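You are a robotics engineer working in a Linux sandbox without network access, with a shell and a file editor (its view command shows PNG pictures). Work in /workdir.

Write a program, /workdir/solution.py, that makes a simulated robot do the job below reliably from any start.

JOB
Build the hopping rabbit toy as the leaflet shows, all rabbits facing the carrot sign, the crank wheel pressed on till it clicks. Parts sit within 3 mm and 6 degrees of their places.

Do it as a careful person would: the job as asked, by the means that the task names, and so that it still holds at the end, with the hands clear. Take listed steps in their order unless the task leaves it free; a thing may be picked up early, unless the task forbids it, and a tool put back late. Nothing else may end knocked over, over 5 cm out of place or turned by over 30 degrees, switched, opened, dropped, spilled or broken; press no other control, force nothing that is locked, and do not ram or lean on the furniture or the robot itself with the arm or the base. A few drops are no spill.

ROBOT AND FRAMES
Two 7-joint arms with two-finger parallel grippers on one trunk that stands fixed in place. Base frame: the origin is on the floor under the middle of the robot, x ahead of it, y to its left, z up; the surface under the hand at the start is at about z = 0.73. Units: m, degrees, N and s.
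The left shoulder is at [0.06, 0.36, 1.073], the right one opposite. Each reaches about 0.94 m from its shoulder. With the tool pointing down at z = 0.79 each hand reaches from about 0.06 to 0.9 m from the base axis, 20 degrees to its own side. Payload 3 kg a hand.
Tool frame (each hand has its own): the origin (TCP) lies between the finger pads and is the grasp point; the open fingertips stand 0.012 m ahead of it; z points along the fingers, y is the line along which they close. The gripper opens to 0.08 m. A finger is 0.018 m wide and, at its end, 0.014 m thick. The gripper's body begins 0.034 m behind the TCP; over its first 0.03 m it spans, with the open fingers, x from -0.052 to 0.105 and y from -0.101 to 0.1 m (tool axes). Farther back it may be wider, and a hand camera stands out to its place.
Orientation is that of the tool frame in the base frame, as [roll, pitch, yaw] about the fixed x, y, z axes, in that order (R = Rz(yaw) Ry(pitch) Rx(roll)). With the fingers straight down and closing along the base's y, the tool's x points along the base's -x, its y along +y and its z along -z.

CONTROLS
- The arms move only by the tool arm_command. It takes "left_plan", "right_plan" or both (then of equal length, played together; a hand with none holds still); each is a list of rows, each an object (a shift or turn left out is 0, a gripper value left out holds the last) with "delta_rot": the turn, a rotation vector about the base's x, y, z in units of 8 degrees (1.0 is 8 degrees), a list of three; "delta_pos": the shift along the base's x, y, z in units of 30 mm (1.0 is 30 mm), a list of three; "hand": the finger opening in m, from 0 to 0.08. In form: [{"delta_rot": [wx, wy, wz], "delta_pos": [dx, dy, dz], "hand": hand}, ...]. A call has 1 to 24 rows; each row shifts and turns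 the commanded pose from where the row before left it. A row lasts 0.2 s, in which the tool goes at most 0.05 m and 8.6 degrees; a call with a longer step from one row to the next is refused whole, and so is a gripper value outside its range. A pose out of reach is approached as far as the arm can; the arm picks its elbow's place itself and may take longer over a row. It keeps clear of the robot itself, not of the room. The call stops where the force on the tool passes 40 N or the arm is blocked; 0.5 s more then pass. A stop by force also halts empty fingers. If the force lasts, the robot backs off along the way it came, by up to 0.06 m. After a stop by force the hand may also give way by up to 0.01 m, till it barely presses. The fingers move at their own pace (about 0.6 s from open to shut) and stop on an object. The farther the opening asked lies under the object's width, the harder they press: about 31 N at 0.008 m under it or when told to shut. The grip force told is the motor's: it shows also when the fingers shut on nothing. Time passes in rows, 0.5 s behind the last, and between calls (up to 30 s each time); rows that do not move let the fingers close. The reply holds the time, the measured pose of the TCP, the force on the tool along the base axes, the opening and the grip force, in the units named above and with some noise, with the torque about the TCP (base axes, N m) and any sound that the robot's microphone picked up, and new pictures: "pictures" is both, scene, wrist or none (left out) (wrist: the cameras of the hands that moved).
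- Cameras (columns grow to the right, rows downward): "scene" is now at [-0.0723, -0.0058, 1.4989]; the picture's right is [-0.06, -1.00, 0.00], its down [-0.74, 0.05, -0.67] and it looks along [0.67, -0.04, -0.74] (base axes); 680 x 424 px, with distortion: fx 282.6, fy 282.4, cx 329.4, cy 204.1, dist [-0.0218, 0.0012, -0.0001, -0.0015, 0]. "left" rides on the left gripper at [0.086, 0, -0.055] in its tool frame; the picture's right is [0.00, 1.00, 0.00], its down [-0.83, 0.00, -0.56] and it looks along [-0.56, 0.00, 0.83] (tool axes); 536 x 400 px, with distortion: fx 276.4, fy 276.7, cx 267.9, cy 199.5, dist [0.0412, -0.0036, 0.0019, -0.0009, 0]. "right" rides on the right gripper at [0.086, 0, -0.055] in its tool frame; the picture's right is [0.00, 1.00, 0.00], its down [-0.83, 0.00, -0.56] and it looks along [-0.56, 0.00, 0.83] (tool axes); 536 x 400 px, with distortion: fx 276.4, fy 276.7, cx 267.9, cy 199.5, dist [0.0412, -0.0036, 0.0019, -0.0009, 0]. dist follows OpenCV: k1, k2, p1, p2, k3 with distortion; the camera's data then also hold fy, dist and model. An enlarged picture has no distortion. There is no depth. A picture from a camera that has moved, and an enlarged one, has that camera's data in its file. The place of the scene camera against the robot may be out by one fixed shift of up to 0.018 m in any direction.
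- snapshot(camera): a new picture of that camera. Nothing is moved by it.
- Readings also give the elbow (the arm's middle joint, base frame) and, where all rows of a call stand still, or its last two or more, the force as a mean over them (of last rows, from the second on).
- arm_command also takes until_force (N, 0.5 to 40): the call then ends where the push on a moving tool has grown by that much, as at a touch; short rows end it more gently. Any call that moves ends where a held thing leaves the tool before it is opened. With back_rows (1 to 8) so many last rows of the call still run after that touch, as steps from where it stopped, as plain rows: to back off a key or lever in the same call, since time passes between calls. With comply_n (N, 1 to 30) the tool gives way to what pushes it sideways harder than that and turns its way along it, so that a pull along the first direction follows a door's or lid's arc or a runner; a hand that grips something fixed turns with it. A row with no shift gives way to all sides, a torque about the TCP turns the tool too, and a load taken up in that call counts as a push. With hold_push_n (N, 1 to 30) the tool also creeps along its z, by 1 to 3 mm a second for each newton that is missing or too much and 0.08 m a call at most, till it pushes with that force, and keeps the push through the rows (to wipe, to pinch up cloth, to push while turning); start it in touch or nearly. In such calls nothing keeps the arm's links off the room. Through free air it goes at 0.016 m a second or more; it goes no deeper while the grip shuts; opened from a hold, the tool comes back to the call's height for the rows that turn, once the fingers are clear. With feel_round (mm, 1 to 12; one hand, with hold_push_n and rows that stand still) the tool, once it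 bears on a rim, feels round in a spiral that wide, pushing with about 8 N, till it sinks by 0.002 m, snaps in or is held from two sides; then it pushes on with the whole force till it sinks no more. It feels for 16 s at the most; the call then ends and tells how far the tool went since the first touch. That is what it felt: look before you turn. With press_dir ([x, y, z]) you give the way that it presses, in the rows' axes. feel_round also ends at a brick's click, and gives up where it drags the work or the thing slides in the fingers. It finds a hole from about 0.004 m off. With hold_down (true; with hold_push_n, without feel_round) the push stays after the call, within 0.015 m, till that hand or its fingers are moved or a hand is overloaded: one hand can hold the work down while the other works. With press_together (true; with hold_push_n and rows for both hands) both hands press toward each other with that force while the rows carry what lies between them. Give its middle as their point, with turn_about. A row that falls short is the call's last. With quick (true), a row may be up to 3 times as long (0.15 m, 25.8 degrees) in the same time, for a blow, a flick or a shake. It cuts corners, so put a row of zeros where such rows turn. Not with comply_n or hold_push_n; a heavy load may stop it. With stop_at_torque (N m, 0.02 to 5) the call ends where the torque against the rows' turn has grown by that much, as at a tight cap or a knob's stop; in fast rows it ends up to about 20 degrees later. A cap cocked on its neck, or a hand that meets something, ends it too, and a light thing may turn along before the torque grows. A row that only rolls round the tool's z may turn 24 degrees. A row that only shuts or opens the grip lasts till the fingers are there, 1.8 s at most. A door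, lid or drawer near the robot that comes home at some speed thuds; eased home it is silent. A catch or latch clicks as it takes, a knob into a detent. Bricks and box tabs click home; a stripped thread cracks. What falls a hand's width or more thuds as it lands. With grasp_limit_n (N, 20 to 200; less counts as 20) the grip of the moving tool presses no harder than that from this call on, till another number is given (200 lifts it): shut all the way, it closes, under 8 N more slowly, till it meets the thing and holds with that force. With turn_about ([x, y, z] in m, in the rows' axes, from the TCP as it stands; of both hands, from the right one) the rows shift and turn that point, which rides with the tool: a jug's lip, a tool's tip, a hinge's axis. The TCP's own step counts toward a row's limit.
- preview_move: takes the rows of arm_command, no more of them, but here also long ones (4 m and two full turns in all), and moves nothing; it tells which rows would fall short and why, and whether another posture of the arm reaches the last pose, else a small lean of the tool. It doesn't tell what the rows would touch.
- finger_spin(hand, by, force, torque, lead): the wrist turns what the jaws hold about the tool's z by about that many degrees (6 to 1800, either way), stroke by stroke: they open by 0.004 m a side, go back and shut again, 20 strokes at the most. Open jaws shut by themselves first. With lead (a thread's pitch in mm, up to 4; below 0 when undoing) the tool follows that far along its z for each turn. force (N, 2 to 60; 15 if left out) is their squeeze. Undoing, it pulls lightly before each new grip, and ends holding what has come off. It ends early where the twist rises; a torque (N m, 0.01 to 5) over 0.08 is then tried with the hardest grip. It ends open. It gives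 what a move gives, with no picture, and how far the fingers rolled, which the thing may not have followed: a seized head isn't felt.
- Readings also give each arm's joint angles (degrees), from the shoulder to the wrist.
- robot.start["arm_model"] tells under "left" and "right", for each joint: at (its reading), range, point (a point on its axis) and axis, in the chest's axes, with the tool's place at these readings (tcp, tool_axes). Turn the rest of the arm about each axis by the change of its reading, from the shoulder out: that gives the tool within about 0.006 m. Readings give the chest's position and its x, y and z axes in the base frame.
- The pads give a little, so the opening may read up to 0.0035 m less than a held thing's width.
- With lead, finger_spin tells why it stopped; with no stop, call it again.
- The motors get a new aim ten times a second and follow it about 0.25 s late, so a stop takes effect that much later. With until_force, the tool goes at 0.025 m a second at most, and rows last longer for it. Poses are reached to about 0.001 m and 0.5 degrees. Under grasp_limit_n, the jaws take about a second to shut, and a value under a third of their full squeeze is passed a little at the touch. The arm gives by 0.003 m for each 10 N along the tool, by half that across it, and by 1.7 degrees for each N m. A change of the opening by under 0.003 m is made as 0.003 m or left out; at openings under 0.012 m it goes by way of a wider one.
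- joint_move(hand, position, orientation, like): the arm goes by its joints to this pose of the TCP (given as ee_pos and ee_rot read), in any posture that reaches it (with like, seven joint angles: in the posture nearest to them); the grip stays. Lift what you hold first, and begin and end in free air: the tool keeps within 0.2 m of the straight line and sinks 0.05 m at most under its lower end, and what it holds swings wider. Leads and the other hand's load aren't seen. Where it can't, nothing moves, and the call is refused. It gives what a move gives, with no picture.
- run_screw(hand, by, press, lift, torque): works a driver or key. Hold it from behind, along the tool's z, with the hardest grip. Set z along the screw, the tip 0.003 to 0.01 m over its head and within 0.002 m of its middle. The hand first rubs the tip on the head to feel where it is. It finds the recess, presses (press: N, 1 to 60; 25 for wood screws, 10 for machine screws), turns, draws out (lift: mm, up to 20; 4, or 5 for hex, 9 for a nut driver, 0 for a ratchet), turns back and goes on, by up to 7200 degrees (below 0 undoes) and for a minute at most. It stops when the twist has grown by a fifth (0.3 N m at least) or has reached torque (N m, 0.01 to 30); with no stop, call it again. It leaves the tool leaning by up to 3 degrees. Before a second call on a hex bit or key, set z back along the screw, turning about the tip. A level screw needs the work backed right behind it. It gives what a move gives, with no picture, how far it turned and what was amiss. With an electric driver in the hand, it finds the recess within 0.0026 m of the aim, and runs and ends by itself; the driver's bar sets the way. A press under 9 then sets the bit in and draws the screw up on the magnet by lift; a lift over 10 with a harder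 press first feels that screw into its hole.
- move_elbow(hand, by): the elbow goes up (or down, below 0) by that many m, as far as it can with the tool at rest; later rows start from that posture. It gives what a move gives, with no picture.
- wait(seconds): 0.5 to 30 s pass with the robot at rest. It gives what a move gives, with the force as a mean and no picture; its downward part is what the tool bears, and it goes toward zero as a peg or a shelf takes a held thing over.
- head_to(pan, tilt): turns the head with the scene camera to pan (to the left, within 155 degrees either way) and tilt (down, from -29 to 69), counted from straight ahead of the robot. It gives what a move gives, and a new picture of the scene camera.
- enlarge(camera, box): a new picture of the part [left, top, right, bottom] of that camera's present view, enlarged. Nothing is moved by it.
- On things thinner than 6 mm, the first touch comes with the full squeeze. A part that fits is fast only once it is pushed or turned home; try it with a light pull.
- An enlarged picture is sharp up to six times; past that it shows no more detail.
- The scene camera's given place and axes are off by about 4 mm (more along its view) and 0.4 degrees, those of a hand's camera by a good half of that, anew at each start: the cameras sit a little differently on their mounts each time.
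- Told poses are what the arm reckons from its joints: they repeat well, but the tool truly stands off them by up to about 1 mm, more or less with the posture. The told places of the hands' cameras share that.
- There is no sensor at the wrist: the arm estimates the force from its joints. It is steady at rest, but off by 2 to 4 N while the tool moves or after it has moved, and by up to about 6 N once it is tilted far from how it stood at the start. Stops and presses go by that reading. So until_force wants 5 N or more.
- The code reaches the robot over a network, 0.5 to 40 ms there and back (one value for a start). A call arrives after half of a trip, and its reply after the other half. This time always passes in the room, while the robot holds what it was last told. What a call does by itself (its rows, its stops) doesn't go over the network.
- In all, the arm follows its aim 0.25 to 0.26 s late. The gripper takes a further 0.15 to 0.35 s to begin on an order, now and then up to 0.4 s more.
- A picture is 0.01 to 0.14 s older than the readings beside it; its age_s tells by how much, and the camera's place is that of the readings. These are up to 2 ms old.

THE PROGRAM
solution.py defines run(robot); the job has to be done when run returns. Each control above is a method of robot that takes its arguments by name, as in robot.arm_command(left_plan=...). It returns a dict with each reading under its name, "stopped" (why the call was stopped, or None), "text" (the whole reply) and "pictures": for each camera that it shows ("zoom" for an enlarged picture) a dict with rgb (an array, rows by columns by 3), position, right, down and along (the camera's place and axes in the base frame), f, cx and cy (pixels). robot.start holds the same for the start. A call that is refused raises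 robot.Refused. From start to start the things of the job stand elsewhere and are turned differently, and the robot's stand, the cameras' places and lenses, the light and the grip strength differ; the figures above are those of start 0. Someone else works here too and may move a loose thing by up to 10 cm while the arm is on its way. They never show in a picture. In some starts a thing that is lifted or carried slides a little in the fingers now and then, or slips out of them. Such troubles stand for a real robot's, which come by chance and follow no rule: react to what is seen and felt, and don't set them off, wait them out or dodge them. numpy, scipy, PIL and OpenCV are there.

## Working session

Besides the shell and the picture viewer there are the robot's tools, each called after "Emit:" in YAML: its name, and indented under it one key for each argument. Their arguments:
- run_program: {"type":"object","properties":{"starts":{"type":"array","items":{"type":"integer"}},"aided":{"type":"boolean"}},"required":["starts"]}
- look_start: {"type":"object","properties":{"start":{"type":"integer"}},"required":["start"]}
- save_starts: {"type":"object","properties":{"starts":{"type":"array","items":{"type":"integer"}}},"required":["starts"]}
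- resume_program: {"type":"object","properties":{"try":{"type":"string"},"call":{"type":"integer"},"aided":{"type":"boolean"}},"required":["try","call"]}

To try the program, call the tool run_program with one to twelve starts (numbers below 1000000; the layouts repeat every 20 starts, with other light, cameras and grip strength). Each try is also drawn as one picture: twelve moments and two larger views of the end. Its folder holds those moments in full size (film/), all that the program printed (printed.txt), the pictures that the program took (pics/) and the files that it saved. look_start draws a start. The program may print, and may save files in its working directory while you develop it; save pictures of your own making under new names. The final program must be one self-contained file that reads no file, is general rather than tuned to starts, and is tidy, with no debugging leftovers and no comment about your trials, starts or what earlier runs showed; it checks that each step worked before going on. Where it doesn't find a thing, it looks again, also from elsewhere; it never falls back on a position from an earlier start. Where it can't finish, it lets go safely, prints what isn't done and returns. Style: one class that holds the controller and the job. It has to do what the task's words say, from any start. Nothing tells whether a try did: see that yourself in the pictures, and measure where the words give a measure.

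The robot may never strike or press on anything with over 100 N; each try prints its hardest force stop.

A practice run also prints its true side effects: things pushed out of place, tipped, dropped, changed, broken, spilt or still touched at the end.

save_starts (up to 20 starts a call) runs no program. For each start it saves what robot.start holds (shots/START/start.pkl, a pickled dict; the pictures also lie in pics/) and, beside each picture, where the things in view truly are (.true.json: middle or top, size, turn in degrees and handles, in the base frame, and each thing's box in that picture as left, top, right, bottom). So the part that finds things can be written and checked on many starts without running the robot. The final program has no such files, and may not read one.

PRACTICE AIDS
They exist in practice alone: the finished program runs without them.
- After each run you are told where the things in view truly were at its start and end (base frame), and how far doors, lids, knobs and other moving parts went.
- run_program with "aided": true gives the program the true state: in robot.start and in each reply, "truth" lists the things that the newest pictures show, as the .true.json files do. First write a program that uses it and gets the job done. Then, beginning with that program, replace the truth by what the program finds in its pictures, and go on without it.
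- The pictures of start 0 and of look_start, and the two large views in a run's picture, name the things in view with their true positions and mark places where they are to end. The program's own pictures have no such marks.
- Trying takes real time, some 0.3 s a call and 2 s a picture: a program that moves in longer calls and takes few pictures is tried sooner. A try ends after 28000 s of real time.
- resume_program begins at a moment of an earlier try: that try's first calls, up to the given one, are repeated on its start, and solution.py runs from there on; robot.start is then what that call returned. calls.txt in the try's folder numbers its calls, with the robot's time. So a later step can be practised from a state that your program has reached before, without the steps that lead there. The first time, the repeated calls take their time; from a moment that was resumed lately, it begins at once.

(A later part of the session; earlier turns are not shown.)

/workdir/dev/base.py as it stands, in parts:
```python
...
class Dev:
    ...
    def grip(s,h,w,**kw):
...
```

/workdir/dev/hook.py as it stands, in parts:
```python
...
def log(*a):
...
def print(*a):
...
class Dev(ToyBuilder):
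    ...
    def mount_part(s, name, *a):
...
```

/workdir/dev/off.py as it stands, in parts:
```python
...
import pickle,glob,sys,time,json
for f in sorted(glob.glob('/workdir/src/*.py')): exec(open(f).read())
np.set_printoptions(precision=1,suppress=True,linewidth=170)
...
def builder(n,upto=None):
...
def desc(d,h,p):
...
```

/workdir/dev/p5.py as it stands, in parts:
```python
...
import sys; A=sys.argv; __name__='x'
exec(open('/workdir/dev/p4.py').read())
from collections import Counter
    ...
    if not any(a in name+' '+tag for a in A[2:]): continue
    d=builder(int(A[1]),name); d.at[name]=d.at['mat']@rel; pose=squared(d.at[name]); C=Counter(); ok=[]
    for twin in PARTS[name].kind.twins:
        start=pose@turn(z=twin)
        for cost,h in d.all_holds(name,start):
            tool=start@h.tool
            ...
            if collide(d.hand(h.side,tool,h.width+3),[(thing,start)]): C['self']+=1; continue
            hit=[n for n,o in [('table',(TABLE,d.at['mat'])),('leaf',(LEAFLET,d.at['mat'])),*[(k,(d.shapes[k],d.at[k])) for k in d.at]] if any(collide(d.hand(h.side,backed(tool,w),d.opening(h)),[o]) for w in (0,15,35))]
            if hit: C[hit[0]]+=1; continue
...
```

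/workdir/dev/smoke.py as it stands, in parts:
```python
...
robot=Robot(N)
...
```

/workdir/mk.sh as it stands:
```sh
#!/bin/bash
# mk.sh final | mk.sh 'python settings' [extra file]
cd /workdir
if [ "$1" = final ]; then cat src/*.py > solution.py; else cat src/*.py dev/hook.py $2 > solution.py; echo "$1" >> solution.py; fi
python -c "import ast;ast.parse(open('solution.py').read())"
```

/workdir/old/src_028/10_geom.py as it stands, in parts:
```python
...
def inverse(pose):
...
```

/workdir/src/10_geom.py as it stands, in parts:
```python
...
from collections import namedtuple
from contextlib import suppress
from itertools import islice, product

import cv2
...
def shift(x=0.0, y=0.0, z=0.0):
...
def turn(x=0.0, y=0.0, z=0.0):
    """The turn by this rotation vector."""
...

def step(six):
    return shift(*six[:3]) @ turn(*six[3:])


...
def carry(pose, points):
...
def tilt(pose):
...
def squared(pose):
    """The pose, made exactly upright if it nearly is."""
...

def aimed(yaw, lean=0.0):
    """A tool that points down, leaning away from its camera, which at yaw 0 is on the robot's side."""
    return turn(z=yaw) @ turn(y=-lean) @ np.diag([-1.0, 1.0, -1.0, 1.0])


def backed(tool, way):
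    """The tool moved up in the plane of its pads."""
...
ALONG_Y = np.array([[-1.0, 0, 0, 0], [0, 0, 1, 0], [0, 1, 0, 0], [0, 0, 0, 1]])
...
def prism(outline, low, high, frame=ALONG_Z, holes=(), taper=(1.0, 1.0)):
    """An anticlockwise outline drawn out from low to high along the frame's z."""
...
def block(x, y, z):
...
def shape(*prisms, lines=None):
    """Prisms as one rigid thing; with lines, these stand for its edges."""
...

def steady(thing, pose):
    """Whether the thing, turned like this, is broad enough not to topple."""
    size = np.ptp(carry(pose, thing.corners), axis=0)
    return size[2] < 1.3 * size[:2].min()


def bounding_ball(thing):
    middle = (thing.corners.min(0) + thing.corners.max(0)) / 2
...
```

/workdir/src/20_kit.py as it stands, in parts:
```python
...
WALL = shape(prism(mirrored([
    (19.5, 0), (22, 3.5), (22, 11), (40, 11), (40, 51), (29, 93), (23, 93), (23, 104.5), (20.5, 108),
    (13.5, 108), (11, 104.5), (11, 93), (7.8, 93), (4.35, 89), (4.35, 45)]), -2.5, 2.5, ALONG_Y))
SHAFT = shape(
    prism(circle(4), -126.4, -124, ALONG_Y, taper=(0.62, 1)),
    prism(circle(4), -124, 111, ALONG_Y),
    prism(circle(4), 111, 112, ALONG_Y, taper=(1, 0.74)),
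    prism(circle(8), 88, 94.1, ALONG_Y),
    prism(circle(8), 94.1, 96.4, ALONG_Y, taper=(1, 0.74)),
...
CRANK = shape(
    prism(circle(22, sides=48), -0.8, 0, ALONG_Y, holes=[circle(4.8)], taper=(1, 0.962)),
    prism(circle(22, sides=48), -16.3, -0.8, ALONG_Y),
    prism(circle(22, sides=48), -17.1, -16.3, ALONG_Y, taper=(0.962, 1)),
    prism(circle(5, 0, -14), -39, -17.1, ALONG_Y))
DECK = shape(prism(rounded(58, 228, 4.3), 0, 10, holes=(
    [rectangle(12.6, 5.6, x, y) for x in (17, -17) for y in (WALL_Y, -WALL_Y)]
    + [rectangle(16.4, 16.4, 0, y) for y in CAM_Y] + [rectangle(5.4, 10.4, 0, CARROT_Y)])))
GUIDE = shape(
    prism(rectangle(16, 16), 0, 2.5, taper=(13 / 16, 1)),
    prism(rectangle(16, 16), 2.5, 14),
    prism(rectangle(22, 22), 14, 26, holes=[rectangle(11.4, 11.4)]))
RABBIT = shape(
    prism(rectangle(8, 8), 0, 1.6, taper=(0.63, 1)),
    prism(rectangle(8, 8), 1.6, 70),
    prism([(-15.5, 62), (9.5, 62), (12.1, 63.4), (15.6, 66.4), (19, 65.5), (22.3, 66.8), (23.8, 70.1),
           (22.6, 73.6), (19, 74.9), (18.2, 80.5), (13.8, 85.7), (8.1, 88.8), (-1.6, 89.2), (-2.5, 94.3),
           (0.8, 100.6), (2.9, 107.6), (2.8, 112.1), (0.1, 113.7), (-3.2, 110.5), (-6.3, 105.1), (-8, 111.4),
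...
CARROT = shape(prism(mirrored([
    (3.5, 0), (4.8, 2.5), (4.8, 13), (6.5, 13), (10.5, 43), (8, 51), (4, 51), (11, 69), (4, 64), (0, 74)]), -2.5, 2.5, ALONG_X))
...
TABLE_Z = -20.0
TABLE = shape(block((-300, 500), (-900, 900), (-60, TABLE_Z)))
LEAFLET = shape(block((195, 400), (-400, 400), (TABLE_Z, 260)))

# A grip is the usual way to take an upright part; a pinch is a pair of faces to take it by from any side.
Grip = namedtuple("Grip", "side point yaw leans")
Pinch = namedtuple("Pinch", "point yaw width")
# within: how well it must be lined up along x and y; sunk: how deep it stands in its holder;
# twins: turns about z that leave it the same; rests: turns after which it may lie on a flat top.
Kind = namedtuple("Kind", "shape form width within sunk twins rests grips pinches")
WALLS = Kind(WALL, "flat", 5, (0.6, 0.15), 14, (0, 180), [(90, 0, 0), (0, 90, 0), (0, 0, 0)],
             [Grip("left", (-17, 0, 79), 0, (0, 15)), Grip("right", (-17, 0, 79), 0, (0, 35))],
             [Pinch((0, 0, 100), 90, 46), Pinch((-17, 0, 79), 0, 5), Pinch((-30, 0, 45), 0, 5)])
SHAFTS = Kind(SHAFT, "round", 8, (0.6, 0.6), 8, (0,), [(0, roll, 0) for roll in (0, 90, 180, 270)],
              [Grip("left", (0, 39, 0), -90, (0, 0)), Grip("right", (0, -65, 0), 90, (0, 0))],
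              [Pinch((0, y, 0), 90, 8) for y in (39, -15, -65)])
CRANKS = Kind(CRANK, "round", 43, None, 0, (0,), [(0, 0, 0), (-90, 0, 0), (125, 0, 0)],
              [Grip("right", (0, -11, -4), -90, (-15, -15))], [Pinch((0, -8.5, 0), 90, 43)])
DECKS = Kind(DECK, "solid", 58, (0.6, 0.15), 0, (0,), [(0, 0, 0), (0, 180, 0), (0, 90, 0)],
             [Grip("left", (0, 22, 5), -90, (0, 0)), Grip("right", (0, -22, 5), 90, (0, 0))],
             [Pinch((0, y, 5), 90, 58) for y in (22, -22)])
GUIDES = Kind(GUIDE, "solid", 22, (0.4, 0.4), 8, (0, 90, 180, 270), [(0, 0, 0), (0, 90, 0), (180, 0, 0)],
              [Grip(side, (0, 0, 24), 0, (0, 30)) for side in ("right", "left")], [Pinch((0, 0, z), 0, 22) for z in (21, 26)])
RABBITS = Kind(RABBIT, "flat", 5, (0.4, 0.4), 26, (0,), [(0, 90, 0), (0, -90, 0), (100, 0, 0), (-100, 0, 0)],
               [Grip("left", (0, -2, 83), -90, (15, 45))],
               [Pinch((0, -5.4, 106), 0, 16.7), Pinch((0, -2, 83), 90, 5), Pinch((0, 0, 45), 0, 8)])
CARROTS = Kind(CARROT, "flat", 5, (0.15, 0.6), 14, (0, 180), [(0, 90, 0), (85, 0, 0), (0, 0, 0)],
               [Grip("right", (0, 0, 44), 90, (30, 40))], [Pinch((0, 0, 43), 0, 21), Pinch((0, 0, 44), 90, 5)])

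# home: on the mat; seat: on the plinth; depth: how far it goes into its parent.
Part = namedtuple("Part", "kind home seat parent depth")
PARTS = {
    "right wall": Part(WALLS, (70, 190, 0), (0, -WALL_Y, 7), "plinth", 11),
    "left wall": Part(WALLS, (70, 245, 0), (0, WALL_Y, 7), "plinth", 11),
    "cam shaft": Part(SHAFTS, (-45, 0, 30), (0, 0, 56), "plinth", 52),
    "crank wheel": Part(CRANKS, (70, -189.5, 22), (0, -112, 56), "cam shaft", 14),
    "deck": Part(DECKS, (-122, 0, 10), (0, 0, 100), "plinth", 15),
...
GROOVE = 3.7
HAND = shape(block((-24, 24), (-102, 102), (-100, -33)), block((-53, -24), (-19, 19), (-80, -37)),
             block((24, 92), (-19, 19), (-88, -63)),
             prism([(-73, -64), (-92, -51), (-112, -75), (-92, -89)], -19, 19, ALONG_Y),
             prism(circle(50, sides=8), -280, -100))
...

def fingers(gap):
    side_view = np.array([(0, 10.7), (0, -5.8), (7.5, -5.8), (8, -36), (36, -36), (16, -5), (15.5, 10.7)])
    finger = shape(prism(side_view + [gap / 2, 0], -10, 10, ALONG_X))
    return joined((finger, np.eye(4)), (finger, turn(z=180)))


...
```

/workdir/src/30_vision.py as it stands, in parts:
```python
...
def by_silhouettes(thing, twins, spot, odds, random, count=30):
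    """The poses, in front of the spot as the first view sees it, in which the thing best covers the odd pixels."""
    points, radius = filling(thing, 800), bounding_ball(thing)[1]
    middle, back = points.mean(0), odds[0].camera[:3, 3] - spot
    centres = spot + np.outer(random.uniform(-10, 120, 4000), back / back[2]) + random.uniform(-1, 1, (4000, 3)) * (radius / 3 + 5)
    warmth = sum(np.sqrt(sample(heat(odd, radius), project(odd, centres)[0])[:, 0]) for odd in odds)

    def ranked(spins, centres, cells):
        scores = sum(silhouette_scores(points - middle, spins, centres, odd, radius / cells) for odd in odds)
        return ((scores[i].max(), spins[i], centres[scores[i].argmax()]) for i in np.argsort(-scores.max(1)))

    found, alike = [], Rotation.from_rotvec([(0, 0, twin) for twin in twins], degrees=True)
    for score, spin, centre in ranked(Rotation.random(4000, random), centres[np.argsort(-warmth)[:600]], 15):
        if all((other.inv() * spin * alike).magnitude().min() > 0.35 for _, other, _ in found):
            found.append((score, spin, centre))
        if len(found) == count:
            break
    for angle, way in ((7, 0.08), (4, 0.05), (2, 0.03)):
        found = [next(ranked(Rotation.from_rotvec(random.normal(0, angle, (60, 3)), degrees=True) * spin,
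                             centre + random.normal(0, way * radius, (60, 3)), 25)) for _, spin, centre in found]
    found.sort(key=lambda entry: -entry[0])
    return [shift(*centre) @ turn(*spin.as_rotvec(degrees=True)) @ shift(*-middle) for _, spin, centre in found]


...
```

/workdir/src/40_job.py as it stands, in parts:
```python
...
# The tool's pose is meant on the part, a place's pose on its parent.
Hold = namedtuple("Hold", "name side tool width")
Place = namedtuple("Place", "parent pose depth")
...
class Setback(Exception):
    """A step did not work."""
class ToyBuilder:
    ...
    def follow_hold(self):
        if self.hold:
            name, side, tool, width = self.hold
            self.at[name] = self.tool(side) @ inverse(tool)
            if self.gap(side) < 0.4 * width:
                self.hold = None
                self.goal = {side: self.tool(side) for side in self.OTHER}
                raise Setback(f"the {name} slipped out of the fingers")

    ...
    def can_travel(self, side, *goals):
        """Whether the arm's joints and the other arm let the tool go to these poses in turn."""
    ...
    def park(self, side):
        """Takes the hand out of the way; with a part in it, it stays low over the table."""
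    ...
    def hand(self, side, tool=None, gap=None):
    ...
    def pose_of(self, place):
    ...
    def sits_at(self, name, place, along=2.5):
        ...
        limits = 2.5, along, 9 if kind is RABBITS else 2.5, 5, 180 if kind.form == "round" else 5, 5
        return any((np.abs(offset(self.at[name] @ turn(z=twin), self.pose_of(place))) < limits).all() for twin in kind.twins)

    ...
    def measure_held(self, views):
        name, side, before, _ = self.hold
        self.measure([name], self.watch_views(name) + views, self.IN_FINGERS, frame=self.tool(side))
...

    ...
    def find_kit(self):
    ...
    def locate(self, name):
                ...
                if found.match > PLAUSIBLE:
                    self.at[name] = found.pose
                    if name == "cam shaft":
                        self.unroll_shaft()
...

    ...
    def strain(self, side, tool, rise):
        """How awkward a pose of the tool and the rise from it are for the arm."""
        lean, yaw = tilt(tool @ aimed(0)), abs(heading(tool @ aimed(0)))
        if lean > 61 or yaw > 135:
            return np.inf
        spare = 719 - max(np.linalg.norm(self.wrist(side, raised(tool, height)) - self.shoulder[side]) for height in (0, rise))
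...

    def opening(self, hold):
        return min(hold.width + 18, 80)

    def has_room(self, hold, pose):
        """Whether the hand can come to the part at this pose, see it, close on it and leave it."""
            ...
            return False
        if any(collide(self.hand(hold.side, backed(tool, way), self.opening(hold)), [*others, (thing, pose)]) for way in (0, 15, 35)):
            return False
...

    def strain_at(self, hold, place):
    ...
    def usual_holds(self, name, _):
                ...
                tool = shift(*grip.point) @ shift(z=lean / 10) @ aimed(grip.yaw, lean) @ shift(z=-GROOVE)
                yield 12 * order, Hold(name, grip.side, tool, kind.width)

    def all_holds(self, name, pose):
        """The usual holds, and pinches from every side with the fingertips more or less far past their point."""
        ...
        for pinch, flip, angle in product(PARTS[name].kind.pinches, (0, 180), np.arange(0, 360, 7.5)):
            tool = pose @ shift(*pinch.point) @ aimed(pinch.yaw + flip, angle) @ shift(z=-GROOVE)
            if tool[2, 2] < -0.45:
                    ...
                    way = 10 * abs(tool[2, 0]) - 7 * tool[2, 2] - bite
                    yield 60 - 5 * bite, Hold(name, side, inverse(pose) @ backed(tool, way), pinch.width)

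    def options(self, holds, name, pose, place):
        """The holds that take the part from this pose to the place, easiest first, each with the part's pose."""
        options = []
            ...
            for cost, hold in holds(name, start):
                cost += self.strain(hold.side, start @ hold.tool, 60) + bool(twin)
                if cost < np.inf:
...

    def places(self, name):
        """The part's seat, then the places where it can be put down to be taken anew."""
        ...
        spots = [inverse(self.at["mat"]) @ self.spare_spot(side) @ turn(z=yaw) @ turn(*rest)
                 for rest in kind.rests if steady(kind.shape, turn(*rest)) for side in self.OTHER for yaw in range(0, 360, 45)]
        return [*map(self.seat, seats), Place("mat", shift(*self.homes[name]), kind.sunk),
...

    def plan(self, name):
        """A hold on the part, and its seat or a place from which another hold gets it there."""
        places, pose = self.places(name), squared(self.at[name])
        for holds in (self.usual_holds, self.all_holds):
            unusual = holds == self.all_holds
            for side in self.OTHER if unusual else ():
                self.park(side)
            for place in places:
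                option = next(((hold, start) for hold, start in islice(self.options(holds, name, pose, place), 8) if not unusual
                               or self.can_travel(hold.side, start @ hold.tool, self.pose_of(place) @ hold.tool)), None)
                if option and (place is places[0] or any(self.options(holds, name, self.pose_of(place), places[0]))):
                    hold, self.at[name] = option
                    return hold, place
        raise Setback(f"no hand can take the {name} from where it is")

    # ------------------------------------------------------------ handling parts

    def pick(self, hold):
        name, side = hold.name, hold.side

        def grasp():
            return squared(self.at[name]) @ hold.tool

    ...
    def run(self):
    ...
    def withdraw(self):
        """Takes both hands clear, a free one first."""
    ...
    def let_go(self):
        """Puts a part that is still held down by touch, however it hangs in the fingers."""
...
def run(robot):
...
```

View /workdir/start0/pics/000_scene.png

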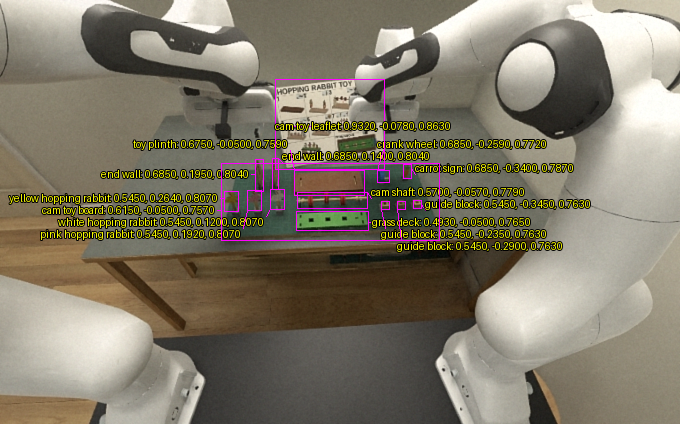

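```bash
cd /workdir && python - <<'E'
def sub(p,a,b):
    s=open(p).read(); assert s.count(a)==1,(p,a,s.count(a)); open(p,'w').write(s.replace(a,b))
g,k,v,j=['src/'+n for n in ('10_geom.py','20_kit.py','30_vision.py','40_job.py')]
sub(g,"from contextlib import suppress\n","from contextlib import suppress\nfrom functools import cache\n")
sub(g,'''def steady(thing, pose):
    """Whether the thing, turned like this, is broad enough not to topple."""
    size = np.ptp(carry(pose, thing.corners), axis=0)
    return size[2] < 1.3 * size[:2].min()


''','')
sub(g,'''def step(six):''','''def spun(count):
    """So many even turns about z."""
    return [turn(z=360 * index / count) for index in range(count)]


def step(six):''')
sub(k,"LEAFLET = shape(block((195, 400), (-400, 400), (TABLE_Z, 260)))","LEAFLET = shape(prism([(-450, TABLE_Z), (-180, TABLE_Z), (-290, 260), (-450, 260)], -350, 350, ALONG_Y))")
s=open(k).read(); a=s.index("# A grip is the usual way"); b=s.index("# home: on the mat")
s=s[:a]+'''# A grip is the usual way to take an upright part; a pinch is a pair of faces to take it by from any side.
Grip = namedtuple("Grip", "side point yaw leans")
Pinch = namedtuple("Pinch", "point yaw width roll", defaults=(0,))
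# within: how well it must be lined up along x and y; sunk: how deep it stands in its holder;
# twins: moves that leave it the same; rests: turns after which it can be laid on a flat top.
Kind = namedtuple("Kind", "shape form width within sunk twins rests grips pinches")
WALLS = Kind(WALL, "flat", 5, (0.6, 0.15), 14, spun(2), [(90, 0, 0)],
             [Grip("left", (-17, 0, 79), 0, (0, 15)), Grip("right", (-17, 0, 79), 0, (0, 35))],
             [Pinch((0, 0, 100), 90, 46), Pinch((-17, 0, 100), 90, 12), Pinch((0, 0, 7), 90, 44),
              *[Pinch((x, 0, z), 0, 5) for x, z in ((-17, 79), (-17, 98), (-30, 45), (-30, 20), (0, 10))]])
SHAFTS = Kind(SHAFT, "round", 8, (0.6, 0.6), 8, spun(1), [(0, 0, 0)],
              [Grip("left", (0, 39, 0), -90, (0, 0)), Grip("right", (0, -65, 0), 90, (0, 0))],
              [Pinch((0, y, 0), 90, 8) for y in (39, -15, -65)])
CRANKS = Kind(CRANK, "round", 43, None, 0, spun(1), [(0, 0, 0), (-90, 0, 0), (180, 0, 0)],
              [Grip("right", (0, -11, -4), -90, (-15, -15))],
              [Pinch((0, -8.5, 0), 90, 43, roll) for roll in range(0, 180, 15)])
DECKS = Kind(DECK, "solid", 58, (0.6, 0.15), 0, [np.eye(4), shift(z=10) @ turn(y=180)], [(0, 0, 0)],
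             [Grip("left", (0, 22, 5), -90, (0, 0)), Grip("right", (0, -22, 5), 90, (0, 0))],
             [*[Pinch((0, y, 5), 90, 58) for y in (22, -22, 85, -85)], Pinch((19, 0, 5), 90, 10, 90)])
GUIDES = Kind(GUIDE, "solid", 22, (0.4, 0.4), 8, spun(4), [(0, 0, 0), (0, 90, 0), (180, 0, 0)],
              [Grip(side, (0, 0, 24), 0, (0, 30)) for side in ("right", "left")],
              [Pinch((0, 0, 21), 0, 22), Pinch((0, 0, 26), 0, 22), Pinch((0, 0, 13), 90, 26, 90)])
RABBITS = Kind(RABBIT, "flat", 5, (0.4, 0.4), 26, spun(1), [(0, 90, 0), (0, -90, 0)],
               [Grip("left", (0, -2, 83), -90, (15, 45))],
               [Pinch((0, -5.4, 106), 0, 16.7), Pinch((0, -2, 83), 90, 5), Pinch((0, 3, 68), 0, 41.5),
                *[Pinch((0, 0, z), yaw, 8) for z in (10, 28, 45) for yaw in (0, 90)]])
CARROTS = Kind(CARROT, "flat", 5, (0.15, 0.6), 14, spun(2), [(0, 90, 0)],
               [Grip("right", (0, 0, 44), 90, (30, 40))],
               [Pinch((0, 0, 43), 0, 21), Pinch((0, 0, 4), 0, 9.6), Pinch((0, 0, 44), 90, 5), Pinch((0, 0, 20), 90, 5)])

'''+s[b:]; open(k,'w').write(s)
sub(v,'''Rotation.from_rotvec([(0, 0, twin) for twin in twins], degrees=True)''','''Rotation.from_matrix(np.array(twins)[:, :3, :3])''')
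sub(j,'Hold = namedtuple("Hold", "name side tool width")','Hold = namedtuple("Hold", "name side tool width opening")')
sub(j,"name, side, tool, width = self.hold","name, side, tool, width, _ = self.hold")
sub(j,"name, side, before, _ = self.hold","name, side, before, *_ = self.hold")
sub(j,"self.at[name] @ turn(z=twin), self","self.at[name] @ twin, self")
sub(j,'''    def opening(self, hold):
        return min(hold.width + 18, 80)

''','')
s=open(j).read(); s=s.replace("self.opening(hold)","hold.opening"); open(j,'w').write(s)
sub(j,"Hold(name, grip.side, tool, kind.width)","Hold(name, grip.side, tool, kind.width, kind.width + 18)")
sub(j,'''            tool = pose @ shift(*pinch.point) @ aimed(pinch.yaw + flip, angle) @ shift(z=-GROOVE)''','''            tool = pose @ shift(*pinch.point) @ turn(y=pinch.roll) @ aimed(pinch.yaw + flip, angle) @ shift(z=-GROOVE)''')
sub(j,"inverse(pose) @ backed(tool, way), pinch.width)","inverse(pose) @ backed(tool, way), pinch.width, pinch.width + 9)")
sub(j,'''        for twin in PARTS[name].kind.twins:
            start = pose @ turn(z=twin)
''','''        for order, twin in enumerate(PARTS[name].kind.twins):
            start = pose @ twin
''')
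sub(j,"+ bool(twin)","+ bool(order)")
sub(j,"for rest in kind.rests if steady(kind.shape, turn(*rest)) for side","for rest in kind.rests for side")
s=open(j).read(); a=s.index("    def plan(self, name):"); b=s.index("    # ------------------------------------------------------------ handling parts")
s=s[:a]+'''    def plan(self, name):
        """A hold on the part, and the first of its places that it can be taken to and from which a way leads on."""
        places, pose = self.places(name), squared(self.at[name])

        @cache
        def leads_on(holds, index):
            return index == 0 or any(any(self.options(holds, name, self.pose_of(places[index]), places[earlier]))
                                     and leads_on(holds, earlier) for earlier in range(index))

        for holds in (self.usual_holds, self.all_holds):
            unusual = holds == self.all_holds
            for side in self.OTHER if unusual else ():
                self.park(side)
            for index, place in enumerate(places):
                option = next(((hold, start) for hold, start in islice(self.options(holds, name, pose, place), 8) if not unusual
                               or self.can_travel(hold.side, start @ hold.tool, self.pose_of(place) @ hold.tool)), None)
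                if option and leads_on(holds, index):
                    hold, self.at[name] = option
                    return hold, place
        raise Setback(f"no hand can take the {name} from where it is")

'''+s[b:]; open(j,'w').write(s)
sub(j,'''                    self.at[name] = found.pose
''','''                    self.at[name] = max((found.pose @ twin for twin in PARTS[name].kind.twins), key=lambda pose: np.sum(pose[:3, :3] * likely[1][:3, :3]))
''')
sub('dev/p4.py',"d.at[name]=d.at['mat']@rel\n","d.at[name]=max((d.at['mat']@rel@t for t in PARTS[name].kind.twins),key=lambda p:np.trace(p[:3,:3]))\n")
sub('dev/p5.py',"start=pose@turn(z=twin)","start=pose@twin"); sub('dev/p5.py',"d.opening(h)","h.opening")
E
python --version; (python dev/p4.py 0 > /tmp/a.txt &  python dev/p4.py 12 > /tmp/b.txt; wait); paste -d'#' <(cut -d' ' -f1-3 /tmp/a.txt) <(cut -d'|' -f2 /tmp/a.txt) <(cut -d'|' -f2 /tmp/b.txt)
```

```text
Python 3.13.15
Still running in the background as job /tmp/bash_jobs.1000/de87090b802b (pid 10314).
```

```bash
cd /workdir; cat /tmp/bash_jobs.1000/de87090b802b/rc 2>/dev/null; pgrep -af p4.py; paste -d'#' <(cut -d' ' -f1-3 /tmp/a.txt) <(cut -d'|' -f2 /tmp/a.txt) <(cut -d'|' -f2 /tmp/b.txt)
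```

```text
0
right wall 61:3# NONE 18s# NONE 12s
right wall 64:3# l w5 30/-7>5/0 0s# l w5 30/-7>5/0 VIA plinth [  0. 100.   7.] 0s
right wall 65:3# l w46 42/-89>45/-90 1s# r w46 42/-89>45/90 0s
left wall 60:3# r w12 53/-75>23/-90 0s# l w12 16/-74>60/-90 0s
left wall 62:3# l w46 57/88>45/90 0s# l w46 57/88>45/-90 0s
left wall 63:3# l w46 59/-89>15/-90 0s# l w12 36/-89>37/-90 0s
cam shaft 60:8# l w8 7/-85>0/-90 0s# l w8 7/-85>0/-90 VIA mat [-45.   0.  30.] 0s
cam shaft 61:8# l w8 11/-86>0/-90 0s# r w8 11/94>0/90 0s
cam shaft 62:8# l w8 7/-110>0/-90 0s# l w8 7/-110>0/-90 VIA mat [-45.   0.  30.] 0s
cam shaft 63:8# l w8 5/-92>0/-90 0s# l w8 5/-92>0/-90 VIA mat [-45.   0.  30.] 0s
cam shaft 64:8# l w8 7/-86>0/-90 0s# l w8 7/-86>0/-90 VIA mat [-45.   0.  30.] 0s
cam shaft 65:8# r w8 10/102>0/90 0s# r w8 10/102>0/90 0s
crank wheel 60:6# r w43 15/77>15/0 VIA mat [ -40. -490.  -20.] 33s# r w43 15/77>15/0 VIA mat [ -40. -490.  -20.] 20s
crank wheel 61:6# r w43 28/90>31/88 VIA mat [  70. -190.   22.] 3s# NONE 25s
crank wheel 62:6# NONE 44s# NONE 32s
crank wheel 63:6# r w43 20/-88>23/-90 0s# r w43 14/98>15/90 VIA mat [  70. -190.   22.] 1s
crank wheel 64:6# r w43 15/73>15/120 VIA mat [ -40. -490.  -20.] 37s# r w43 15/73>15/120 VIA mat [ -40. -490.  -20.] 17s
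crank wheel 65:6# r w43 23/-89>15/-90 0s# r w43 28/-90>23/-90 0s
deck 60:7 mid# l w58 0/-85>0/-90 0s# r w58 0/95>0/90 0s
deck 61:7 mid# l w58 0/-81>0/-90 0s# r w58 0/99>0/90 0s
deck 62:7 mid# l w58 0/-91>0/-90 0s# r w58 0/89>0/90 0s
deck 63:7 mid# l w58 0/-90>0/-90 0s# r w58 0/90>0/90 0s
deck 64:7 mid# l w58 0/-98>0/-90 0s# r w58 0/82>0/90 0s
deck 65:7 mid# l w58 0/-89>0/-90 0s# r w58 0/91>0/90 0s
left guide 61:1# r w22 13/-90>30/0 0s# r w22 13/-90>30/0 0s
left guide 62:1# r w22 0/-8>0/0 0s# r w22 5/-8>5/0 0s
left guide 63:4# l w22 45/113>45/-0 VIA mat [ -70. -185.    0.] 5s# l w22 45/113>45/-0 VIA mat [ -70. -185.    0.] 5s
left guide 64:4# l w22 8/7>8/0 VIA mat [-40. 490.  -9.] 11s# r w22 0/7>0/45 VIA mat [ -40. -490.   -9.] 24s
left guide 65:1# r w22 0/4>0/0 0s# r w22 5/4>5/0 0s
middle guide 60:1# l w22 16/104>0/-0 VIA mat [-40. 490.  -9.] 19s# l w22 23/104>8/45 VIA mat [-40. 490.  -9.] 36s
middle guide 62:4# r w22 44/-5>45/-0 1s# r w22 29/-5>60/-0 1s
middle guide 64:1# NONE 415s# NONE 222s
middle guide 65:4# r w22 30/45>60/-0 VIA mat [ -70. -240.    0.] 2s# r w22 45/45>45/-0 VIA mat [ -70. -240.    0.] 2s
right guide 61:4# r w22 41/0>0/0 0s# r w22 41/0>0/0 0s
right guide 63:1# l w26 53/91>52/90 VIA mat [-40. 490.  -9.] 13s# r w22 0/1>0/45 VIA mat [ -40. -490.   -9.] 20s
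yellow rabbit 60:5# l w5 16/-87>15/-90 0s# l w5 9/-88>40/-90 0s
yellow rabbit 63:0# l w8 1/29>0/-135 VIA mat [-40. 490. -16.] 2s# l w8 1/29>0/-90 VIA mat [-40. 490. -16.] 9s
yellow rabbit 64:5# l w8 1/-62>0/-0 VIA mat [-40. 490. -16.] 4s# l w8 1/-62>0/90 VIA mat [-40. 490. -16.] 10s
yellow rabbit 65:0# l w8 15/101>15/-0 VIA mat [-40. 490. -16.] 8s# l w8 15/101>15/-0 VIA mat [-40. 490. -16.] 8s
pink rabbit 61:5# l w16.7 30/56>60/0 VIA mat [-70. 242.   0.] 1s# l w16.7 45/56>45/0 VIA mat [-70. 242.   0.] 2s
pink rabbit 65:5# l w16.7 60/133>30/0 0s# l w16.7 60/133>30/0 1s
white rabbit 61:0# l w16.7 38/64>53/0 VIA mat [-70. 170.   0.] 1s# l w16.7 45/64>45/-0 VIA mat [-70. 170.   0.] 2s
carrot sign 60:2# r w21 2/-25>0/-0 VIA mat [ -40. -490.  -18.] 4s# r w21 2/-25>0/45 VIA mat [ -40. -490.  -18.] 7s
carrot sign 61:2# r w21 29/-2>0/-135 VIA mat [ -40. -490.  -18.] 5s# r w21 29/-2>0/-135 VIA mat [ -40. -490.  -18.] 6s
carrot sign 62:2# r w5 22/72>60/-90 1s# r w5 22/72>60/-90 0s
carrot sign 63:2# r w5 60/-82>23/90 1s# r w5 30/-82>53/90 0s
carrot sign 64:2# r w21 12/1>0/-0 VIA mat [ -40. -490.  -18.] 5s# r w9.6 12/1>0/45 VIA mat [ -40. -490.  -18.] 7s
carrot sign 65:2# r w5 31/92>53/90 0s# r w5 31/92>53/90 1s
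```

```bash
cd /workdir && cat > /tmp/sub.py <<'E'
def sub(p,a,b):
    s=open(p).read(); assert s.count(a)==1,(p,a,s.count(a)); open(p,'w').write(s.replace(a,b))
g,k,v,j=['/workdir/src/'+n for n in ('10_geom.py','20_kit.py','30_vision.py','40_job.py')]
E
cp /tmp/sub.py dev/sub.py; python - <<'E'
exec(open('/workdir/dev/sub.py').read())
sub(k,"Pinch((0, -8.5, 0), 90, 43, roll)","Pinch((0, -14, 0), 90, 43, roll)")
sub(k,"[Pinch((0, 0, 21), 0, 22), Pinch((0, 0, 26), 0, 22), Pinch((0, 0, 13), 90, 26, 90)]","[Pinch((0, 0, 21), 0, 22), Pinch((0, 0, 26), 0, 22), Pinch((5, 0, 20), 0, 22), Pinch((0, 0, 13), 90, 26, 90)]")
sub(g,"def aimed(yaw, lean=0.0):","@cache\ndef aimed(yaw, lean=0.0):")
E
cat > dev/p6.py <<'E'
import sys; A=sys.argv; __name__='x'
exec(open('/workdir/dev/p4.py').read())
import cProfile,pstats
name,tag,rel=[c for c in cases if c[1]==A[2]][0]
d=builder(int(A[1]),name); d.at[name]=d.at['mat']@rel
def f():
    try: print(desc(d,*d.plan(name)))
    except Setback as e: print(e)
cProfile.run('f()','/tmp/prof'); pstats.Stats('/tmp/prof').sort_stats('cumtime').print_stats(16)
E
timeout 280 python dev/p6.py 0 64:1 | cut -c1-120 | grep -v '^$' & timeout 280 python dev/p6.py 0 62:6 | head -2; wait
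```

```text
r w43 53/-83>38/30 VIA mat [ -40. -490.  -20.]
Sun Dec 27 17:20:06 2026    /tmp/prof
```

```bash
cd /workdir; pgrep -af 'dev/p6' ; timeout 200 python dev/p6.py 0 64:1 > /tmp/a.txt 2>&1; cut -c1-130 /tmp/a.txt | grep -v '^$' | head -30
```

```text
(no output)
```

```bash
cd /workdir && cat > dev/p7.py <<'E'
import sys; A=sys.argv; __name__='x'
exec(open('/workdir/dev/p4.py').read())
import cProfile,pstats
name,tag,rel=[c for c in cases if c[1]==A[2]][0]
d=builder(int(A[1]),name); d.at[name]=d.at['mat']@rel
P=d.places(name); print(len(P))
def link(a,b):
    t=time.time(); o=next(d.options(d.all_holds,name,a,P[b]),None); return '%s %.1fs'%(o and '%s w%g'%(o[0].side,o[0].width),time.time()-t)
n=len(P)-48
def f():
    print('start->up',link(d.at[name],n)); print('start->side',link(d.at[name],n+16)); print('start->down',link(d.at[name],n+32))
    for k in range(0,8): print('down->side',k,link(d.pose_of(P[n+32]),n+16+k))
cProfile.run('f()','/tmp/prof'); pstats.Stats('/tmp/prof').sort_stats('cumtime').print_stats(14)
E
timeout 200 python dev/p7.py 0 64:1 2>&1 | cut -c1-130 | grep -v '^$'
```

```text
51
start->up None 0.4s
start->side None 1.0s
start->down left w22 0.5s
down->side 0 None 1.9s
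down->side 1 None 4.5s
down->side 2 None 4.1s
down->side 3 None 4.2s
down->side 4 None 2.3s
down->side 5 None 4.3s
down->side 6 None 4.3s
down->side 7 None 4.3s
Sun Dec 27 17:41:44 2026    /tmp/prof
         12155879 function calls (12151574 primitive calls) in 31.720 seconds
   Ordered by: cumulative time
   List reduced from 167 to 14 due to restriction <14>
   ncalls  tottime  percall  cumtime  percall filename:lineno(function)
        1    0.000    0.000   31.737   31.737 {built-in method builtins.exec}
        1    0.000    0.000   31.737   31.737 <string>:1(<module>)
        1    0.000    0.000   31.737   31.737 /workdir/dev/p7.py:10(f)
       11    0.001    0.000   31.737    2.885 /workdir/dev/p7.py:7(link)
       11    0.000    0.000   26.548    2.413 {built-in method builtins.next}
       12    0.024    0.002   26.548    2.212 <string>:545(<genexpr>)
     2335    0.056    0.000   26.521    0.011 <string>:500(has_room)
     5458    0.094    0.000   18.789    0.003 <string>:226(collide)
     9369    5.249    0.001   18.537    0.002 <string>:206(in_sight)
11704/7399    0.021    0.000   18.184    0.002 {built-in method builtins.any}
     5458    0.039    0.000   18.171    0.003 <string>:505(<genexpr>)
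     5458    0.065    0.000    6.515    0.001 <string>:217(hand)
     5458    0.102    0.000    6.180    0.001 <string>:125(fingers)
       11    0.127    0.012    5.188    0.472 <string>:536(options)
```

```bash
cd /workdir && python - <<'E'
exec(open('/workdir/dev/sub.py').read())
sub(k,"Pinch((5, 0, 20), 0, 22)","Pinch((-5, 0, 20), 0, 22)")
sub(k,"def fingers(gap):","@cache\ndef fingers(gap):")
E
timeout 250 python dev/p4.py 0 'middle guide' > /tmp/a.txt 2>&1 & timeout 250 python dev/p4.py 12 'crank' > /tmp/b.txt 2>&1; wait; cat /tmp/a.txt /tmp/b.txt
```

```text
middle guide 60:1 mid [-5. 26. 13.] low 0 z [0.01, -0.96, -0.28] | l w22 16/104>0/-0 VIA mat [-40. 490.  -9.] 25s
middle guide 62:4 mid [ 40. -11.  12.] low 1 z [1.0, 0.01, 0.02] | r w22 44/-5>45/-0 1s
crank wheel 60:6 mid [-11.  42.  20.] low -0 z [0.0, -1.0, -0.01] | r w43 15/77>15/0 VIA mat [ -40. -490.  -20.] 14s
crank wheel 61:6 mid [  8. -30.  23.] low -1 z [-0.7, 0.45, 0.55] | NONE 15s
crank wheel 62:6 mid [-105.  -25.   22.] low 0 z [-0.92, -0.0, -0.39] | r w43 53/-83>38/30 VIA mat [ -40. -490.  -20.] 10s
crank wheel 63:6 mid [  2. -29.  24.] low 0 z [-0.32, -0.23, 0.92] | r w43 14/98>15/90 VIA mat [  70. -190.   22.] 1s
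crank wheel 64:6 mid [-20.  37.  20.] low -0 z [0.0, -1.0, 0.0] | r w43 7/88>8/135 VIA mat [ -40. -490.  -20.] 10s
crank wheel 65:6 mid [ -1. -25.  22.] low 0 z [-0.3, -0.0, 0.95] | r w43 23/-89>15/-90 0s
```

```bash
cd /workdir && cat > dev/p7.py <<'E'
import sys; A=sys.argv; __name__='x'
exec(open('/workdir/dev/p4.py').read())
name,tag,rel=[c for c in cases if c[1]==A[2]][0]
d=builder(int(A[1]),name); d.at[name]=d.at['mat']@rel
P=d.places(name); n=len(P)-48; place=P[n+16]; pose=d.pose_of(P[n+32]); print(d.pose_of(place)[:3,3],pose[:3,3])
from collections import Counter
C=Counter()
for twin in PARTS[name].kind.twins:
    start=pose@twin
    for cost,h in d.all_holds(name,start):
        if h.side!='left' or d.strain(h.side,start@h.tool,60)+d.strain_at(h,place)==np.inf: continue
        r=[]
        for p in (start,d.pose_of(place)):
            tool=p@h.tool
            low=[min(carry(q,t.corners)[:,2].min() for t,q in [b])-730 for b in d.hand('left',tool,h.opening)[:2]]
            r+=['%.0f'%tilt(tool@aimed(0)),np.round(low,1),d.has_room(h,p)]
        if min(r[1][1],r[4][1])>-0.5: print(h.width,h.tool[:3,3].round(1),*r)
E
timeout 200 python dev/p7.py 0 64:1 2>&1 | cut -c1-130 | head -20
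```

```text
[575. 440. 741.] [575. 440. 756.]
22 [-3.2  0.  11. ] 60 [-12.4   1. ] False 30 [12.4 -0.1] False
22 [-3.2  0.   8.7] 60 [-10.1   3.3] False 30 [12.4 -0.1] False
22 [-8.2  0.  10. ] 60 [-11.4   2. ] False 30 [17.4  4.9] True
22 [-8.2  0.   7.7] 60 [-9.1  4.3] False 30 [17.4  4.9] True
22 [-7.9  0.   9.6] 52 [-3.1  2. ] False 38 [3.4 4.4] True
22 [-7.9  0.   7.3] 52 [-0.8  4.3] False 38 [3.4 4.4] True
22 [-7.6  0.   9.4] 45 [5.3 2. ] True 45 [-10.4   4. ] False
22 [-7.6  0.   7.1] 45 [7.6 4.3] True 45 [-10.4   4. ] False
22 [-7.3  0.   9.4] 38 [13.7  2. ] True 53 [-24.9   3.8] False
22 [-7.3  0.   7.1] 38 [16.   4.3] True 53 [-24.9   3.8] False
22 [-6.9  0.   9.7] 30 [21.8  2. ] True 60 [-41.6   3.8] False
22 [-6.9  0.   7.4] 30 [24.1  4.3] True 60 [-41.6   3.8] False
22 [-3.2  0.  11. ] 60 [-12.4   1. ] False 30 [12.4 -0.1] False
22 [-3.2  0.   8.7] 60 [-10.1   3.3] False 30 [12.4 -0.1] False
22 [-8.2  0.  10. ] 60 [-11.4   2. ] False 30 [17.4  4.9] True
22 [-8.2  0.   7.7] 60 [-9.1  4.3] False 30 [17.4  4.9] True
22 [-7.9  0.   9.6] 52 [-3.1  2. ] False 38 [3.4 4.4] True
22 [-7.9  0.   7.3] 52 [-0.8  4.3] False 38 [3.4 4.4] True
22 [-7.6  0.   9.4] 45 [5.3 2. ] True 45 [-10.4   4. ] False
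```

```bash
cd /workdir && python - <<'E'
exec(open('/workdir/dev/sub.py').read())
sub(k,"[(0, 0, 0), (0, 90, 0), (180, 0, 0)]","[(0, 0, 0), (0, 90, 0), (0, 105, 0), (0, 180, 0)]")
sub(j,"        if lean > 61 or yaw > 135:\n","        if lean > 61 or yaw > 135 or carry(tool, HAND.corners)[:, 2].min() < self.MAT_HEIGHT + TABLE_Z:\n")
s=open(j).read(); a=s.index("    def options(self, holds, name, pose, place):"); b=s.index("    def places(self, name):")
s=s[:a]+'''    def within_reach(self, holds, name, pose):
        """The holds that the arms reach with the part at this pose, each with its cost and the part's pose."""
        starts = enumerate(pose @ twin for twin in PARTS[name].kind.twins)
        takes = [(cost + bool(order) + self.strain(hold.side, start @ hold.tool, 60), hold, start)
                 for order, start in starts for cost, hold in holds(name, start)]
        return [take for take in takes if take[0] < np.inf]

    def options(self, takes, place):
        """Those of the holds that get the part to the place, easiest first, each with the part's pose."""
        rated = sorted(((cost + self.strain_at(hold, place), hold, start) for cost, hold, start in takes), key=lambda take: take[0])
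        return ((hold, start) for cost, hold, start in rated
                if cost < np.inf and self.has_room(hold, self.pose_of(place)) and self.has_room(hold, start))

'''+s[b:]
a=s.index("        places, pose = self.places(name), squared(self.at[name])"); b=s.index("                if option and leads_on")
s=s[:a]+'''        places = self.places(name)

        @cache
        def leads_on(holds, index):
            takes = self.within_reach(holds, name, self.pose_of(places[index])) if index else []
            return index == 0 or any(any(self.options(takes, places[earlier])) and leads_on(holds, earlier) for earlier in range(index))

        for holds in (self.usual_holds, self.all_holds):
            unusual = holds == self.all_holds
            for side in self.OTHER if unusual else ():
                self.park(side)
            takes = [take for take in self.within_reach(holds, name, squared(self.at[name])) if self.has_room(*take[1:])]
            for index, place in enumerate(places):
                option = next(((hold, start) for hold, start in islice(self.options(takes, place), 8) if not unusual
                               or self.can_travel(hold.side, start @ hold.tool, self.pose_of(place) @ hold.tool)), None)
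'''+s[b:]
open(j,'w').write(s)
E
timeout 500 python dev/p4.py 0 > /tmp/a.txt 2>&1 & timeout 500 python dev/p4.py 11 > /tmp/b.txt 2>&1; wait;  paste -d'#' <(cut -d' ' -f1-3 /tmp/a.txt) <(cut -d'|' -f2 /tmp/a.txt) <(cut -d'|' -f2 /tmp/b.txt) | grep -v -e deck -e shaft
```

```text
right wall 61:3# NONE 4s# NONE 3s
right wall 64:3# l w5 30/-7>5/0 0s# l w5 30/-7>5/0 0s
right wall 65:3# l w46 42/-89>45/-90 3s# l w46 35/-89>53/-90 1s
left wall 60:3# r w12 53/-75>23/-90 4s# l w12 23/-74>53/-90 2s
left wall 62:3# l w46 57/88>45/90 4s# l w46 57/88>45/-90 2s
left wall 63:3# l w46 59/-89>15/-90 8s# l w12 59/-89>15/-90 3s
crank wheel 60:6# r w43 15/77>15/0 VIA mat [ -40. -490.  -20.] 6s# r w43 15/77>15/0 VIA mat [ -40. -490.  -20.] 7s
crank wheel 61:6# r w43 28/90>31/88 VIA mat [  70. -190.   22.] 4s# NONE 4s
crank wheel 62:6# r w43 53/-83>38/30 VIA mat [ -40. -490.  -20.] 9s# r w43 53/-83>38/30 VIA mat [ -40. -490.  -20.] 12s
crank wheel 63:6# r w43 20/-88>23/-90 5s# r w43 14/98>15/90 VIA mat [  70. -190.   22.] 5s
crank wheel 64:6# r w43 7/88>8/135 VIA mat [ -40. -490.  -20.] 6s# r w43 7/88>8/135 VIA mat [ -40. -490.  -20.] 9s
crank wheel 65:6# r w43 19/-88>7/-90 3s# r w43 2/94>15/90 VIA mat [  70. -190.   22.] 4s
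left guide 61:1# r w22 13/-90>30/0 0s# r w22 13/-90>30/0 0s
left guide 62:1# r w22 0/-8>0/0 1s# l w22 0/-8>0/0 1s
left guide 63:4# l w22 45/113>45/-0 VIA mat [ -70. -185.    0.] 14s# l w22 45/113>45/-0 VIA mat [ -70. -185.    0.] 25s
left guide 64:4# l w22 8/7>8/0 VIA mat [-40. 490.  -9.] 9s# l w22 8/7>8/45 VIA mat [-40. 490.  -9.] 14s
left guide 65:1# r w22 0/4>0/0 1s# l w22 0/4>0/0 1s
middle guide 60:1# l w22 16/104>0/-0 VIA mat [-40. 490.  -9.] 10s# l w22 16/104>0/45 VIA mat [-40. 490.  -9.] 15s
middle guide 62:4# r w22 44/-5>45/-0 9s# r w22 29/-5>60/-0 9s
middle guide 64:1# l w22 38/-18>38/-135 VIA mat [-40. 490.  -3.] 10s# l w22 38/-18>38/-135 VIA mat [-40. 490.  -3.] 7s
middle guide 65:4# r w22 30/45>60/-0 VIA mat [ -70. -240.    0.] 15s# r w22 45/45>45/-0 VIA mat [ -70. -240.    0.] 16s
right guide 61:4# r w22 41/0>0/0 0s# r w22 36/0>5/0 0s
right guide 63:1# l w26 53/91>52/90 VIA mat [-40. 490.  -9.] 8s# l w26 53/91>52/135 VIA mat [-40. 490.  -9.] 6s
yellow rabbit 60:5# l w5 16/-87>15/-90 0s# l w5 16/-87>15/-90 0s
yellow rabbit 63:0# l w8 1/29>0/-135 VIA mat [-40. 490. -16.] 3s# l w8 1/29>0/-90 VIA mat [-40. 490. -16.] 2s
yellow rabbit 64:5# l w8 1/-62>0/-0 VIA mat [-40. 490. -16.] 4s# l w8 1/-62>0/90 VIA mat [-40. 490. -16.] 3s
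yellow rabbit 65:0# l w8 15/101>15/-0 VIA mat [-40. 490. -16.] 6s# l w8 15/101>15/-0 VIA mat [-40. 490. -16.] 3s
pink rabbit 61:5# l w16.7 30/56>60/0 VIA mat [-70. 242.   0.] 6s# l w16.7 45/56>45/0 VIA mat [-70. 242.   0.] 4s
pink rabbit 65:5# l w16.7 60/133>30/0 5s# l w16.7 60/133>30/0 3s
white rabbit 61:0# l w16.7 38/64>53/0 VIA mat [-70. 170.   0.] 18s# l w16.7 45/64>45/-0 VIA mat [-70. 170.   0.] 12s
carrot sign 60:2# r w21 2/-25>0/-0 VIA mat [ -40. -490.  -18.] 1s# r w21 2/-25>0/45 VIA mat [ -40. -490.  -18.] 2s
carrot sign 61:2# r w21 29/-2>0/-135 VIA mat [ -40. -490.  -18.] 3s# r w21 29/-2>0/-135 VIA mat [ -40. -490.  -18.] 3s
carrot sign 62:2# r w5 22/72>60/-90 3s# r w5 22/72>60/-90 4s
carrot sign 63:2# r w5 60/-82>23/90 5s# r w5 45/-82>37/90 5s
carrot sign 64:2# r w21 12/1>0/-0 VIA mat [ -40. -490.  -18.] 2s# r w9.6 12/1>0/45 VIA mat [ -40. -490.  -18.] 2s
carrot sign 65:2# r w5 31/92>53/90 4s# r w5 31/92>53/90 4s
```

```bash
cd /workdir && cat > dev/x64.py <<'E'

# several drops per run; a part that can't be mounted is skipped
def FAULTS(rng):
    out={}
    for group,count in GROUPS:
        for i in rng.choice(len(group),count,replace=False):
            if rng.random()<0.65: out[(group[i],'lift')]=('drop',tuple(np.r_[rng.uniform(-18,18,2),rng.uniform(0,45)].round().tolist()),tuple(rng.uniform(-9,9,3).round().tolist()))
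            else: out[(group[i],'way')]=('drop',round(float(rng.uniform(0.05,0.9)),2))
    return out
GUIDE_NAMES,RABBIT_NAMES=list(PARTS)[5:8],list(PARTS)[8:11]
def MAIN(d):
    d.ATTEMPTS=9; d.find_kit(); lost=[]
    for name in PARTS:
        if name in d.built or PARTS[name].parent in lost: continue
        t=d.robot.clock
        try: d.mount_part(name); log('RESULT',name,'ok','dropped' if any(f[0]==name for f in d.fired) else '','%.0fs'%(d.robot.clock-t))
        except Setback as e:
            log('RESULT',name,'LOST','%.0fs'%(d.robot.clock-t)); builtins.print('LOST',name); lost.append(name); d.withdraw(); d.let_go()
            if name.endswith(('wall','shaft','deck')): break
    d.withdraw()
E
./mk.sh "GROUPS=[(GUIDE_NAMES,2),(RABBIT_NAMES,2),(['carrot sign'],1),(['crank wheel'],1)]" dev/x64.py; python dev/smoke.py 12 q
```

```text
Still running in the background as job /tmp/bash_jobs.1000/e13db70d1cfe (pid 10744).
```

```bash
cd /workdir; cat /tmp/bash_jobs.1000/e13db70d1cfe/stdout | tail; cat /tmp/bash_jobs.1000/e13db70d1cfe/rc; pgrep -af smoke; grep -E 'RESULT|CONFIRM|SIGHT|Traceback' /tmp/smoke12/log.txt | cut -c1-120 | (head -8; tail -3)
```

```text
    guesses = sighting.guesses + by_silhouettes(thing, PARTS[name].kind.twins, spot, [sighting.odd, odd], self.random)
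                                 ~~~~~~~~~~~~~~^^^^^^^^^^^^^^^^^^^^^^^^^^^^^^^^^^^^^^^^^^^^^^^^^^^^^^^^^^^^^^^^^^^^^^^
the crank wheel slipped out of the fingers; trying
the middle guide slipped out of the fingers; tryin
the middle guide was not found; trying again
LOST middle guide
the right guide slipped out of the fingers; trying
ENDED error("OpenCV(4.12.0) /io/opencv/modules/imgproc/src/imgwarp.cpp:1713: error: (-215:Assertion failed) dst.cols < SHRT_MAX && dst.rows < SHRT_MAX && src.cols < SHRT_MAX && src.rows < SHRT_MAX in function 'remap'\n")
built 7 calls 2059 clock 1341.4
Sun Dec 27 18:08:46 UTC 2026
0
RESULT right wall ok  55s
RESULT left wall ok  28s
RESULT cam shaft ok  26s
RESULT crank wheel ok dropped 22s
RESULT deck ok  24s
RESULT left guide ok  23s
  SIGHT v064 middle guide right 0.7s [-24.  13.  -0.] [-12.  13.  -0.] [-13.  13.  -0.]
  CONFIRM v072 middle guide 4.9s match 0.04 [-16.51   6.85   2.79 -63.59   4.64  14.51] true [ 52.3 204.8  -2.3]
  CONFIRM v934 right guide 3.5s match 0.03 [-59.93 -32.47   0.7   84.89 -32.82  72.91] true [ 17.6 139.4  -9.9]
Traceback (most recent call last):
```

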